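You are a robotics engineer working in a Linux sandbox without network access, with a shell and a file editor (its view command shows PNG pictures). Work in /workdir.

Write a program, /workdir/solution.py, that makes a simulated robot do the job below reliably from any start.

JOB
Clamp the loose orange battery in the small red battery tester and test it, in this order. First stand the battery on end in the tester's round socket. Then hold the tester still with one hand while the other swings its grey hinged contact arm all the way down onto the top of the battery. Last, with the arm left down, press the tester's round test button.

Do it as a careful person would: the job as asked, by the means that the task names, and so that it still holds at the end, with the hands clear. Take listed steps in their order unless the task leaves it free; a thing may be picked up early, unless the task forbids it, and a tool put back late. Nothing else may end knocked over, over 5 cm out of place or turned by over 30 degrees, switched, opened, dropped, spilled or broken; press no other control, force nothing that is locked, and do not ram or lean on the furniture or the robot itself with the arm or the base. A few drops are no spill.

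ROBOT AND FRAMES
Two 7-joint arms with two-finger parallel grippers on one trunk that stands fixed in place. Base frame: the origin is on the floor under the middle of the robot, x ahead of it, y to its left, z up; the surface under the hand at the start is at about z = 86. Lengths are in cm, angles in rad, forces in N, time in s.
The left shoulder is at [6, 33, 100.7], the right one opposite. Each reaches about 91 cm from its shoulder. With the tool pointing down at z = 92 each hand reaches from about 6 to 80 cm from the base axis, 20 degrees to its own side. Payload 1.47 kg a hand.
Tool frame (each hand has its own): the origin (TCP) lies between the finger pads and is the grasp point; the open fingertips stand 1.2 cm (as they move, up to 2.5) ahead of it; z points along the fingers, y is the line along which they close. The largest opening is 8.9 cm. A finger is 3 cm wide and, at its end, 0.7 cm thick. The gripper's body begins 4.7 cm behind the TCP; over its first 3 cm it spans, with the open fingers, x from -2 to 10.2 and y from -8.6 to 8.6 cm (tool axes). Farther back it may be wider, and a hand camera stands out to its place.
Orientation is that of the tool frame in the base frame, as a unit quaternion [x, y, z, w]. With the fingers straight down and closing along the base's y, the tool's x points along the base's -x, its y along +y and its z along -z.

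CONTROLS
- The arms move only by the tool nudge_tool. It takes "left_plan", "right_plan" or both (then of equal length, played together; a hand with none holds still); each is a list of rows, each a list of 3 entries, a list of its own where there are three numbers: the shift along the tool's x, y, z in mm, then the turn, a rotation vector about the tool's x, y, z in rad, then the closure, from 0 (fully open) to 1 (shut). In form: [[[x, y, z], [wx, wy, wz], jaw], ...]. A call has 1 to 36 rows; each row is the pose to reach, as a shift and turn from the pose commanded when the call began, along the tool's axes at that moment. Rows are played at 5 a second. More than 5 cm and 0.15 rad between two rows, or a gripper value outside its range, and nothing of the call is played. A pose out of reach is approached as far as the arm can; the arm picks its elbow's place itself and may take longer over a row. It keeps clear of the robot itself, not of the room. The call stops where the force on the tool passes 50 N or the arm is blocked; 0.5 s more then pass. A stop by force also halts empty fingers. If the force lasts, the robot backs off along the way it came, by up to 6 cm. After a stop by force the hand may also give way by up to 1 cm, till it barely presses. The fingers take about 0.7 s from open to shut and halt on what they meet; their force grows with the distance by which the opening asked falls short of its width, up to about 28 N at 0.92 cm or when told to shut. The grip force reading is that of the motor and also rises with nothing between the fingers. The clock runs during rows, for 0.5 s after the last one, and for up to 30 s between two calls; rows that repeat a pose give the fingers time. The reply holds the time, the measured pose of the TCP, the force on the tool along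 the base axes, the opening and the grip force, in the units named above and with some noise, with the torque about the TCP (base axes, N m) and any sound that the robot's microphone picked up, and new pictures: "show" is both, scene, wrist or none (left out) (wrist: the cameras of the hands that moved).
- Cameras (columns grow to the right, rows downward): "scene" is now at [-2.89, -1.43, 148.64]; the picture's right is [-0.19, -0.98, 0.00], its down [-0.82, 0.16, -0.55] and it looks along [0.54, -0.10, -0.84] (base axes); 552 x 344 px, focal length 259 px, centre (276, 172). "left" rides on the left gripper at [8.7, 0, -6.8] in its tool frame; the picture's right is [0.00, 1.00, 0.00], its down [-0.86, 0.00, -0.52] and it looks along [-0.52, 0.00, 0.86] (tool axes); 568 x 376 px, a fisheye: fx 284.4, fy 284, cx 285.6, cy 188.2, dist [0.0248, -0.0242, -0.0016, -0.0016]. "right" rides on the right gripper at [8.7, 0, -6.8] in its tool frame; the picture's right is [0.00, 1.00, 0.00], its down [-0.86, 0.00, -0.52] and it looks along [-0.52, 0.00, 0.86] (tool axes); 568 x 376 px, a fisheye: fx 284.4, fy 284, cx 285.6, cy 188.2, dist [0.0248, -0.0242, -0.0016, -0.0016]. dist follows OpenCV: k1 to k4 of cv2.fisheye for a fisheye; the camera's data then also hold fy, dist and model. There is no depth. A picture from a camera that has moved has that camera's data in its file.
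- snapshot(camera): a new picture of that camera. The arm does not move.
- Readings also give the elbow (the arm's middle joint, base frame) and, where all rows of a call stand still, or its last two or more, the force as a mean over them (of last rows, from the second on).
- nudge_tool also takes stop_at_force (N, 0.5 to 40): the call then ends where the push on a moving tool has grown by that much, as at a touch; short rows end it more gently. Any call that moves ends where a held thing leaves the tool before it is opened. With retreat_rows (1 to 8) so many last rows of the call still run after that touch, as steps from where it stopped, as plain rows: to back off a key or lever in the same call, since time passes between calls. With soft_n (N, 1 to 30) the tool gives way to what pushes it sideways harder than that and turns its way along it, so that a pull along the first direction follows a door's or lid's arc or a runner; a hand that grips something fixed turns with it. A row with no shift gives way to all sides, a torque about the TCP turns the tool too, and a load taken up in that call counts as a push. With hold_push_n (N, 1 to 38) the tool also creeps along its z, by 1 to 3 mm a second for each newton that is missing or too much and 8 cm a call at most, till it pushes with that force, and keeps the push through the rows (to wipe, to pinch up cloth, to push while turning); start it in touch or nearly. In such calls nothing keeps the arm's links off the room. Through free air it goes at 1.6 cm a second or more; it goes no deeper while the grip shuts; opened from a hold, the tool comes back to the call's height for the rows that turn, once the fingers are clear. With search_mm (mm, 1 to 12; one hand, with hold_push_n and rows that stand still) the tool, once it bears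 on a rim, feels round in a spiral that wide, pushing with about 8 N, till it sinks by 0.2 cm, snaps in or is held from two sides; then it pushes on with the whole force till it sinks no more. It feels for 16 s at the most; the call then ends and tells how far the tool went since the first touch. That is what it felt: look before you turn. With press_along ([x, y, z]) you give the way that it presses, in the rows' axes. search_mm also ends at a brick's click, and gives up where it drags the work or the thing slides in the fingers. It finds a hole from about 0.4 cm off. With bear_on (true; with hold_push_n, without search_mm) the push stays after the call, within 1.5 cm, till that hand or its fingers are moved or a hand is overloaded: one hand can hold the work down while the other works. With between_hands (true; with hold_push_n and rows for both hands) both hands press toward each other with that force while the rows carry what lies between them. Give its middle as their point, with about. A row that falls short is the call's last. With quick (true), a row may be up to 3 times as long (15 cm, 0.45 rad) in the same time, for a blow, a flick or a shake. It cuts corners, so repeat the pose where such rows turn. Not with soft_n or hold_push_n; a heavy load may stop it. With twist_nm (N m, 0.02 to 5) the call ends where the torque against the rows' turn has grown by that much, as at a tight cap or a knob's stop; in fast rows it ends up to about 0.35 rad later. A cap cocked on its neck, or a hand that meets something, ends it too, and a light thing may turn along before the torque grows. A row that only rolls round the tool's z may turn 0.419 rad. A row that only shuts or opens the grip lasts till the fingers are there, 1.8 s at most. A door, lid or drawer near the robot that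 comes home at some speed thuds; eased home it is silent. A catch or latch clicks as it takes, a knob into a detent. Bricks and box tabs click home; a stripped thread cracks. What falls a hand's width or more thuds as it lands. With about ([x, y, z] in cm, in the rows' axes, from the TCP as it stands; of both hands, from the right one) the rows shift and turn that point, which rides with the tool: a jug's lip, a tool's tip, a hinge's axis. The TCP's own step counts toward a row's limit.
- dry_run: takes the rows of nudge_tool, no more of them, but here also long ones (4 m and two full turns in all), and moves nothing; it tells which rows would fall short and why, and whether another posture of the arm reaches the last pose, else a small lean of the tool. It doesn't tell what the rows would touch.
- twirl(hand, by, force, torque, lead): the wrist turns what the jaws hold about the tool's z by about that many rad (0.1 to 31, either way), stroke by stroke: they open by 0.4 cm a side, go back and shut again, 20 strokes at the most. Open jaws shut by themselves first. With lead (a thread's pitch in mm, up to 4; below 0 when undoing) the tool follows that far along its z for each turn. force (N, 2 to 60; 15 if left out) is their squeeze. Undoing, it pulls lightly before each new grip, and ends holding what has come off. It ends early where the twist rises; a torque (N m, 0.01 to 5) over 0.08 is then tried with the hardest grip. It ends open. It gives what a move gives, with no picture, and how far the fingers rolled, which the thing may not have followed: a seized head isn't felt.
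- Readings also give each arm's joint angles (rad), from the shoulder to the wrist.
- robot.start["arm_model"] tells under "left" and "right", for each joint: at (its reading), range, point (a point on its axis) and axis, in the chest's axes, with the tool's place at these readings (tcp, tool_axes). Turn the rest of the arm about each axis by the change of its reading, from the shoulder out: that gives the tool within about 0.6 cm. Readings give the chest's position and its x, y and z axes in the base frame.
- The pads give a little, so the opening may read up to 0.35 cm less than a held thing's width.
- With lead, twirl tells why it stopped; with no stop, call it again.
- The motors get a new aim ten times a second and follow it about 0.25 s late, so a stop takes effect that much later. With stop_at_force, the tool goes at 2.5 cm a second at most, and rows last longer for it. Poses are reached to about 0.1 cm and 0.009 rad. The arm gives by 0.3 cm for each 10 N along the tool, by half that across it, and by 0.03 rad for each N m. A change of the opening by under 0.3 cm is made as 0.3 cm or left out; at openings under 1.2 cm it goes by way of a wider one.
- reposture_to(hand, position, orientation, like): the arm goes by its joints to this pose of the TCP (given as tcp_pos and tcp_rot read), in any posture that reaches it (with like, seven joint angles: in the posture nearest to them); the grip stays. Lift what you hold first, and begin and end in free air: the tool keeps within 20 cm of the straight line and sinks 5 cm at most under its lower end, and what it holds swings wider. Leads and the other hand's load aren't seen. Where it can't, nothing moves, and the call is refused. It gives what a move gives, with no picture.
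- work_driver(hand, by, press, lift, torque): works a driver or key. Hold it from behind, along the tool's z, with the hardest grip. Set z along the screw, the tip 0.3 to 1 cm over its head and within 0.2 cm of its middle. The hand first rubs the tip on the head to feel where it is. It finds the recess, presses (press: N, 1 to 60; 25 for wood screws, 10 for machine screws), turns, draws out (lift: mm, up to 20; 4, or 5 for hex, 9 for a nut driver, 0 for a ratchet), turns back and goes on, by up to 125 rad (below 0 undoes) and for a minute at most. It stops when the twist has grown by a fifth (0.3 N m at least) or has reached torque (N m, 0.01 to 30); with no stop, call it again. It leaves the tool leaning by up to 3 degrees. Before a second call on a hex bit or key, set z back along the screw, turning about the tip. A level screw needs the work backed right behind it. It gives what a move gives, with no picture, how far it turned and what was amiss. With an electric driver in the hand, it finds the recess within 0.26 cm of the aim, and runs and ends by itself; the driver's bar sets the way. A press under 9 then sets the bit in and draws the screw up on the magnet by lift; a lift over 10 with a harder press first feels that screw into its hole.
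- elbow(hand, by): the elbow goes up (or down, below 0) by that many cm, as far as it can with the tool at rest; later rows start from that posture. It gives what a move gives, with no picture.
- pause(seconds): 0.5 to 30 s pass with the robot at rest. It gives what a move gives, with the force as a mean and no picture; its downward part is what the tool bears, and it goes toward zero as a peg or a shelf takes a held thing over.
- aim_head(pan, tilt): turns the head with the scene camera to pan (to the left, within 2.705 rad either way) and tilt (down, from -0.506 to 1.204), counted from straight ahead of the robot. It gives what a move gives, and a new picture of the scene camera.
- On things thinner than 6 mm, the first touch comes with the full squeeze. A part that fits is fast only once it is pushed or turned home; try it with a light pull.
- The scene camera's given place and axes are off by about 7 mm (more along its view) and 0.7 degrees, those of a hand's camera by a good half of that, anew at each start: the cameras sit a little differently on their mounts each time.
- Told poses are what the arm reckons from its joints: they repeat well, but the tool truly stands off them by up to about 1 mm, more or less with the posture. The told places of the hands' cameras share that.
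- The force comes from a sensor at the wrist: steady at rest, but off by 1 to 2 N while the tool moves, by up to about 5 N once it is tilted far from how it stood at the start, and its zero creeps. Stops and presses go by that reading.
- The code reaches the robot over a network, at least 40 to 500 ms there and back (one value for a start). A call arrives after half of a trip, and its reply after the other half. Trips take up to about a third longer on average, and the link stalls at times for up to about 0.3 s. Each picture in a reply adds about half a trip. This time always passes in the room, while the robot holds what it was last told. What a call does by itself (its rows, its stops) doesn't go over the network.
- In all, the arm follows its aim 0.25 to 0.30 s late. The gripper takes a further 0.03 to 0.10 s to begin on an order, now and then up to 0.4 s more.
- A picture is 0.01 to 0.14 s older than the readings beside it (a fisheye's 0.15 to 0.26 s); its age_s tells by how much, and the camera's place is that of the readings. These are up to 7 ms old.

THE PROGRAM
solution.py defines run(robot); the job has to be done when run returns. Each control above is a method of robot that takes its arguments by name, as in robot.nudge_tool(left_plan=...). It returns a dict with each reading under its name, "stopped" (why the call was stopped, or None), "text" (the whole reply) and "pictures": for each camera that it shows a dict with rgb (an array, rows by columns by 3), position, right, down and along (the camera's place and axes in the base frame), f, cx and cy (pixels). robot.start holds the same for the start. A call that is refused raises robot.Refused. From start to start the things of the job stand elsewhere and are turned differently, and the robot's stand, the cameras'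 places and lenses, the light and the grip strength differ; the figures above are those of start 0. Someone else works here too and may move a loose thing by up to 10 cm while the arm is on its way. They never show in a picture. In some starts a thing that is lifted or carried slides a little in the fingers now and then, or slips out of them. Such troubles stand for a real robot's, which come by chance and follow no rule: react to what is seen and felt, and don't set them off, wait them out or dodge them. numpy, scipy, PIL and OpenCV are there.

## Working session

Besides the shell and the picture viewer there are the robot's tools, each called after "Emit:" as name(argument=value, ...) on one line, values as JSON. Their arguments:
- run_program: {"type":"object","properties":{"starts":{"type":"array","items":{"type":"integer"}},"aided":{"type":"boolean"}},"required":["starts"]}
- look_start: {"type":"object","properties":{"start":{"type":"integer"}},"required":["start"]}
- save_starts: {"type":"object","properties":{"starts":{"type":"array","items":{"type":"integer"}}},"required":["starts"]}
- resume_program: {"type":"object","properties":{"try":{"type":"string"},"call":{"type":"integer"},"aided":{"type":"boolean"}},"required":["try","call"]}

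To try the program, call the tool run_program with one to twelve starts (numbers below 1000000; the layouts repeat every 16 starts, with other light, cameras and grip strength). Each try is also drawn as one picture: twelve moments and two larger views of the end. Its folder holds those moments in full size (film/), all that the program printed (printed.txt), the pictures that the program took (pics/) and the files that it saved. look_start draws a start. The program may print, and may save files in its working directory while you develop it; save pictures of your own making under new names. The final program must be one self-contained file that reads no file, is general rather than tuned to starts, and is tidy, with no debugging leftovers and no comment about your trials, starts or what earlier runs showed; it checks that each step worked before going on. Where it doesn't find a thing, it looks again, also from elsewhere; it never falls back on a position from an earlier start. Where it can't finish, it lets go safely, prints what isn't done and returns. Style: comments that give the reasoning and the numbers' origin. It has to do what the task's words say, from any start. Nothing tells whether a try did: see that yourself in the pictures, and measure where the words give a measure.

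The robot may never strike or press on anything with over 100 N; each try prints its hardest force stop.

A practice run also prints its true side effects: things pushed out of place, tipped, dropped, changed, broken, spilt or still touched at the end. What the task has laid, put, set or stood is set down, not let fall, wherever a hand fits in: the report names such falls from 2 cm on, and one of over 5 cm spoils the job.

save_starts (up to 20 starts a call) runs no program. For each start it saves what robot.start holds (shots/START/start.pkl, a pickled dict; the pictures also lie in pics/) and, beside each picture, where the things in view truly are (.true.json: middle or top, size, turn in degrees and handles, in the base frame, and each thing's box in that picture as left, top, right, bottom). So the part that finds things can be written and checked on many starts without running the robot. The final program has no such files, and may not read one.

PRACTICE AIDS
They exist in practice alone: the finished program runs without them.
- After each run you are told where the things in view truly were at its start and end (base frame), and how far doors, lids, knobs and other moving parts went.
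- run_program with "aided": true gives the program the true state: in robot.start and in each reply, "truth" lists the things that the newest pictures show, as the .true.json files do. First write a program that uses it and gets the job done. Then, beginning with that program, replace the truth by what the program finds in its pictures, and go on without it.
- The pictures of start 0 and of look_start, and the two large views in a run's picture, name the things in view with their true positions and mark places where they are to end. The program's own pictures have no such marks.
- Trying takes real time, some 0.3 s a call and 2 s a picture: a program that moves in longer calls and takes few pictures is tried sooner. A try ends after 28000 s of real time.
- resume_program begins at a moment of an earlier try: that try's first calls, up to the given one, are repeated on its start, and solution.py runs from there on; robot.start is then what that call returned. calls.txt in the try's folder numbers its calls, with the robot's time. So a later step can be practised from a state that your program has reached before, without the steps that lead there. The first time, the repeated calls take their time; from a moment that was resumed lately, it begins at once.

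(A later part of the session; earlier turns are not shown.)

View /workdir/runs/026_start9112/film.png

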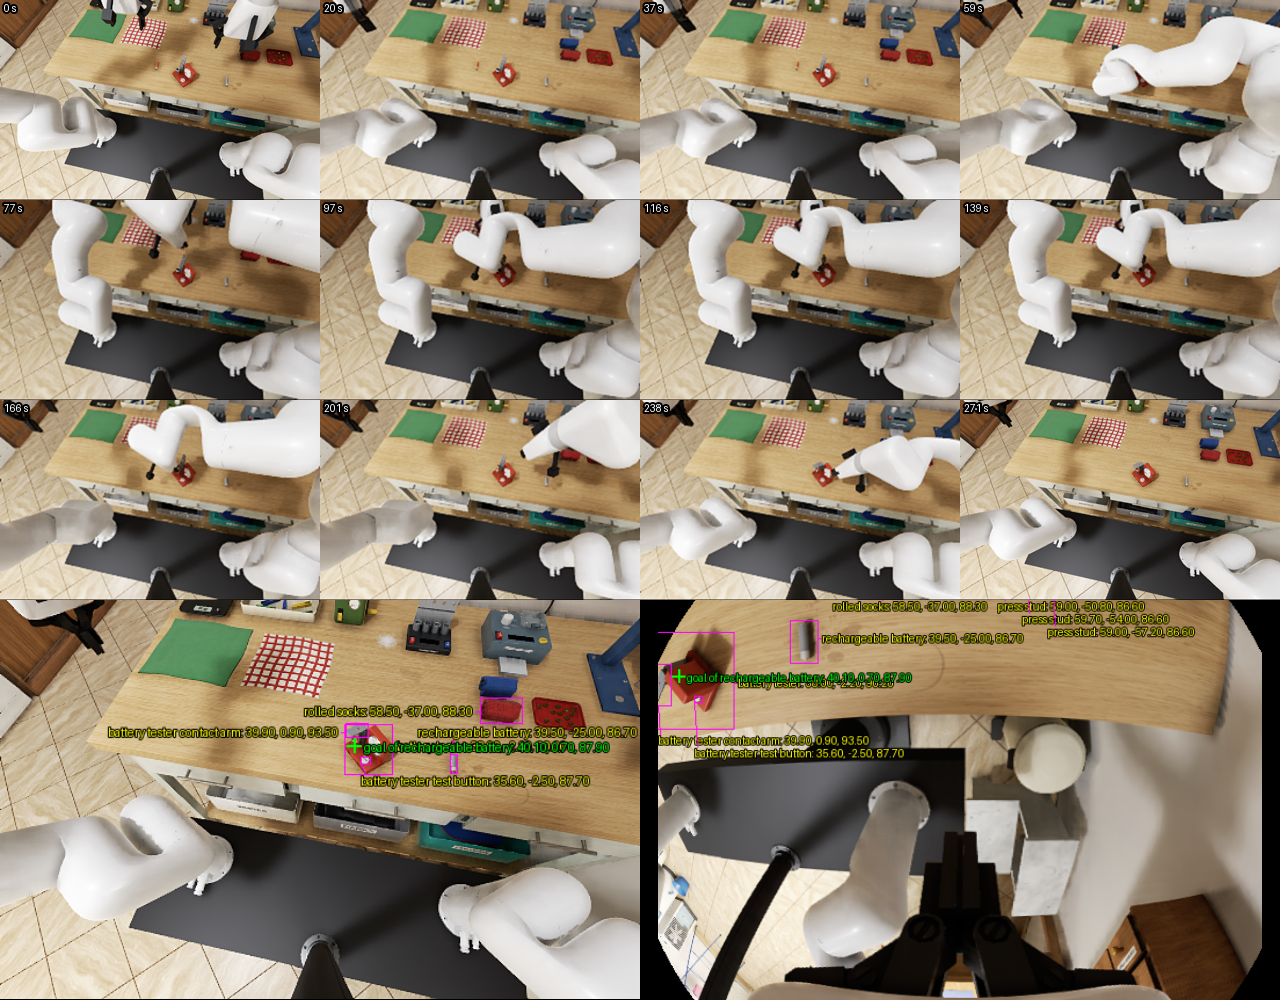

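View /workdir/runs/026_start17184/film.png

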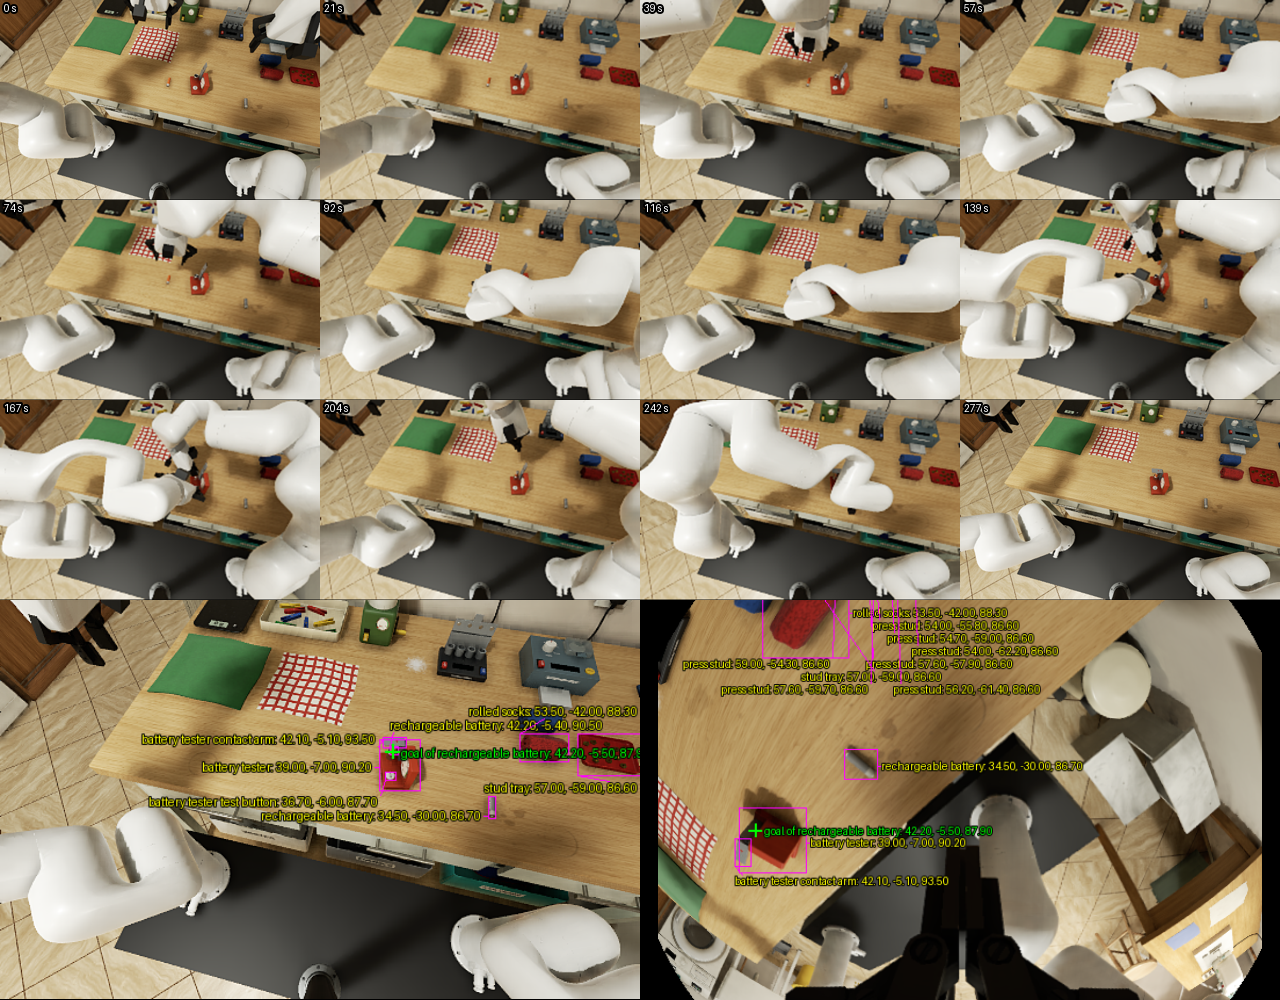

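```bash
cd /workdir && for r in 026_start9112 026_start17184 025_start2049; do echo == $r; awk '{printf "%s:%s:%s ", $1,$2,substr($4,1,3)}' runs/$r/calls.txt; echo; done; cmp solution.py runs/026_start9112/solution.py && echo same
```

```text
== 026_start9112
1:2.4:rep 2:4.3:rep 3:5.2:nud 4:6.4:pau 5:6.6:sna 6:7.8:nud 7:13.8:rep 8:15.0:nud 9:16.2:pau 10:16.4:sna 11:17.7:nud 12:20.5:rep 13:23.1:rep 14:24.9:nud 15:26.1:pau 16:26.3:sna 17:27.4:nud 18:30.1:rep 19:31.2:nud 20:32.4:pau 21:32.6:sna 22:34.0:nud 23:37.1:rep 24:40.5:rep 25:41.5:nud 26:42.7:pau 27:42.9:sna 28:44.5:nud 29:46.3:rep 30:50.8:rep 31:52.2:nud 32:53.4:pau 33:53.6:sna 34:58.5:nud 35:59.7:pau 36:59.9:sna 37:61.7:nud 38:64.1:nud 39:65.0:nud 40:66.8:nud 41:68.3:nud 42:70.6:nud 43:75.0:rep 44:77.4:rep 45:78.9:nud 46:80.1:pau 47:80.3:sna 48:81.6:nud 49:85.2:nud 50:86.4:pau 51:86.6:sna 52:88.0:pau 53:88.2:sna 54:89.9:nud 55:91.1:pau 56:91.3:sna 57:93.2:pau 58:93.4:sna 59:95.0:nud 60:97.4:nud 61:98.8:nud 62:100.7:nud 63:103.4:nud 64:104.8:nud 65:106.5:nud 66:109.0:nud 67:110.4:nud 68:112.1:nud 69:114.7:nud 70:116.0:nud 71:117.0:nud 72:118.2:pau 73:118.4:sna 74:120.3:pau 75:120.5:sna 76:122.0:nud 77:124.4:nud 78:125.8:nud 79:127.7:nud 80:130.0:nud 81:131.3:nud 82:133.2:nud 83:135.7:nud 84:137.0:nud 85:138.9:nud 86:141.5:nud 87:142.8:nud 88:144.0:nud 89:145.2:pau 90:145.4:sna 91:147.3:pau 92:147.5:sna 93:149.0:nud 94:151.8:nud 95:157.5:nud 96:159.5:nud 97:161.4:nud 98:163.2:nud 99:166.4:rep 100:168.2:nud 101:170.9:rep 102:172.0:nud 103:173.2:pau 104:173.4:sna 105:177.3:nud 106:182.0:nud 107:186.8:nud 108:188.7:nud 109:196.5:nud 110:200.8:rep 111:202.5:nud 112:203.7:pau 113:203.9:sna 114:207.0:nud 115:208.6:nud 116:211.5:rep 117:214.3:nud 118:216.6:nud 119:221.6:nud 120:223.8:nud 121:228.6:nud 122:229.9:nud 123:231.7:nud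 124:234.0:rep 125:235.6:nud 126:237.5:nud 127:239.4:nud 128:243.7:rep 129:245.3:nud 130:246.5:pau 131:246.7:sna 132:251.0:nud 133:254.2:nud 134:258.0:nud 135:259.5:nud 136:261.3:nud 137:262.5:pau 138:262.7:sna 139:264.4:nud 140:265.9:nud 141:267.3:nud 142:269.1:rep 143:271.0:rep 
== 026_start17184
1:3.5:rep 2:5.3:rep 3:6.4:nud 4:7.7:pau 5:7.9:sna 6:9.1:nud 7:14.5:rep 8:15.6:nud 9:16.9:pau 10:17.1:sna 11:18.5:nud 12:21.1:rep 13:22.8:rep 14:24.6:nud 15:25.8:pau 16:26.2:sna 17:27.4:nud 18:29.8:rep 19:30.9:nud 20:32.1:pau 21:32.4:sna 22:33.8:nud 23:36.4:rep 24:39.5:rep 25:40.5:nud 26:41.7:pau 27:41.9:sna 28:43.5:nud 29:45.1:rep 30:48.8:rep 31:50.1:nud 32:51.4:pau 33:51.6:sna 34:56.6:nud 35:57.8:pau 36:58.0:sna 37:59.8:nud 38:62.4:nud 39:63.4:nud 40:65.2:nud 41:66.7:nud 42:69.2:nud 43:71.2:rep 44:72.8:nud 45:74.0:pau 46:74.3:sna 47:75.8:nud 48:77.9:rep 49:79.3:nud 50:80.5:pau 51:80.7:sna 52:85.9:nud 53:87.1:pau 54:87.4:sna 55:89.1:nud 56:91.7:nud 57:92.7:nud 58:94.5:nud 59:96.0:nud 60:97.0:nud 61:99.0:nud 62:101.2:rep 63:102.7:nud 64:104.0:pau 65:104.2:sna 66:105.7:nud 67:107.6:rep 68:109.0:nud 69:110.2:pau 70:110.4:sna 71:115.6:nud 72:116.8:pau 73:117.0:sna 74:118.8:nud 75:121.3:nud 76:122.2:nud 77:124.0:nud 78:125.6:nud 79:127.8:nud 80:131.5:rep 81:135.4:rep 82:136.7:nud 83:137.9:pau 84:138.1:sna 85:139.4:nud 86:142.8:nud 87:144.0:pau 88:144.3:sna 89:145.7:pau 90:145.9:sna 91:147.7:nud 92:149.0:pau 93:149.2:sna 94:150.7:pau 95:150.9:sna 96:152.4:nud 97:154.9:nud 98:156.2:nud 99:158.2:nud 100:161.0:nud 101:166.8:nud 102:168.7:nud 103:170.7:nud 104:172.1:nud 105:174.9:rep 106:176.8:nud 107:179.2:rep 108:180.4:nud 109:181.6:pau 110:181.8:sna 111:185.7:nud 112:190.4:nud 113:195.2:nud 114:197.2:nud 115:203.6:nud 116:206.4:rep 117:208.5:rep 118:210.1:nud 119:211.3:pau 120:211.5:sna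 121:214.8:nud 122:216.6:nud 123:219.4:rep 124:222.1:nud 125:224.5:nud 126:229.7:nud 127:232.2:nud 128:237.0:nud 129:238.4:nud 130:240.2:nud 131:242.4:rep 132:244.0:nud 133:246.0:nud 134:247.8:nud 135:249.9:rep 136:251.9:rep 137:253.4:nud 138:254.7:pau 139:254.9:sna 140:259.3:nud 141:262.6:nud 142:266.4:nud 143:267.9:nud 144:269.7:nud 145:270.9:pau 146:271.1:sna 147:272.9:nud 148:274.3:nud 149:276.5:rep 
== 025_start2049
1:2.8:rep 2:4.1:nud 3:5.5:pau 4:5.8:sna 5:7.2:nud 6:12.7:rep 7:14.1:nud 8:15.5:pau 9:15.8:sna 10:17.5:nud 11:19.8:rep 12:21.7:rep 13:22.9:nud 14:24.3:pau 15:24.6:sna 16:26.0:nud 17:28.2:rep 18:29.6:nud 19:30.9:pau 20:31.2:sna 21:33.0:nud 22:36.2:rep 23:38.9:rep 24:40.1:nud 25:41.5:pau 26:41.9:sna 27:43.9:nud 28:45.9:rep 29:48.2:nud 30:49.7:pau 31:50.0:sna 32:55.4:nud 33:56.8:pau 34:57.1:sna 35:59.2:nud 36:61.9:nud 37:63.0:nud 38:65.0:nud 39:66.7:nud 40:68.6:nud 41:70.0:nud 42:72.1:rep 43:73.2:nud 44:74.6:pau 45:75.0:sna 46:77.1:nud 47:79.2:rep 48:80.8:nud 49:82.2:pau 50:82.6:sna 51:87.9:nud 52:89.4:pau 53:89.8:sna 54:91.8:nud 55:94.4:nud 56:95.5:nud 57:97.2:nud 58:99.0:nud 59:101.4:nud 60:103.1:rep 61:104.2:nud 62:105.9:nud 63:108.9:rep 64:112.6:rep 65:113.8:nud 66:115.2:pau 67:115.5:sna 68:117.5:nud 69:120.3:rep 70:122.6:rep 71:124.9:nud 72:126.2:pau 73:126.5:sna 74:132.0:nud 75:133.3:pau 76:133.7:sna 77:135.6:nud 78:138.3:nud 79:139.4:nud 80:141.6:nud 81:143.2:nud 82:145.6:nud 83:148.8:rep 84:153.2:rep 85:154.6:nud 86:155.9:pau 87:156.3:sna 88:157.8:nud 89:161.3:nud 90:162.6:pau 91:163.0:sna 92:164.6:pau 93:165.0:sna 94:166.9:nud 95:168.2:pau 96:168.6:sna 97:170.3:pau 98:170.7:sna 99:172.5:nud 100:175.2:nud 101:181.1:nud 102:183.2:nud 103:185.5:nud 104:187.0:nud 105:189.5:rep 106:191.4:nud 107:193.7:rep 108:195.1:nud 109:196.4:pau 110:196.8:sna 111:201.0:nud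 112:205.7:nud 113:210.7:nud 114:212.8:nud 115:217.1:nud 116:220.7:rep 117:222.4:nud 118:223.7:pau 119:224.2:sna 120:227.3:nud 121:229.2:nud 122:232.4:rep 123:234.5:nud 124:237.2:nud 125:242.3:nud 126:245.0:nud 127:249.9:nud 128:251.3:nud 129:253.4:nud 130:255.8:rep 131:257.6:nud 132:259.9:nud 133:261.9:nud 134:263.9:rep 135:267.2:rep 136:269.7:nud 137:271.1:pau 138:271.4:sna 139:276.0:nud 140:279.3:nud 141:283.2:nud 142:284.9:nud 143:286.8:nud 144:288.2:pau 145:288.6:sna 146:290.5:nud 147:291.9:nud 148:294.5:rep 
same
```

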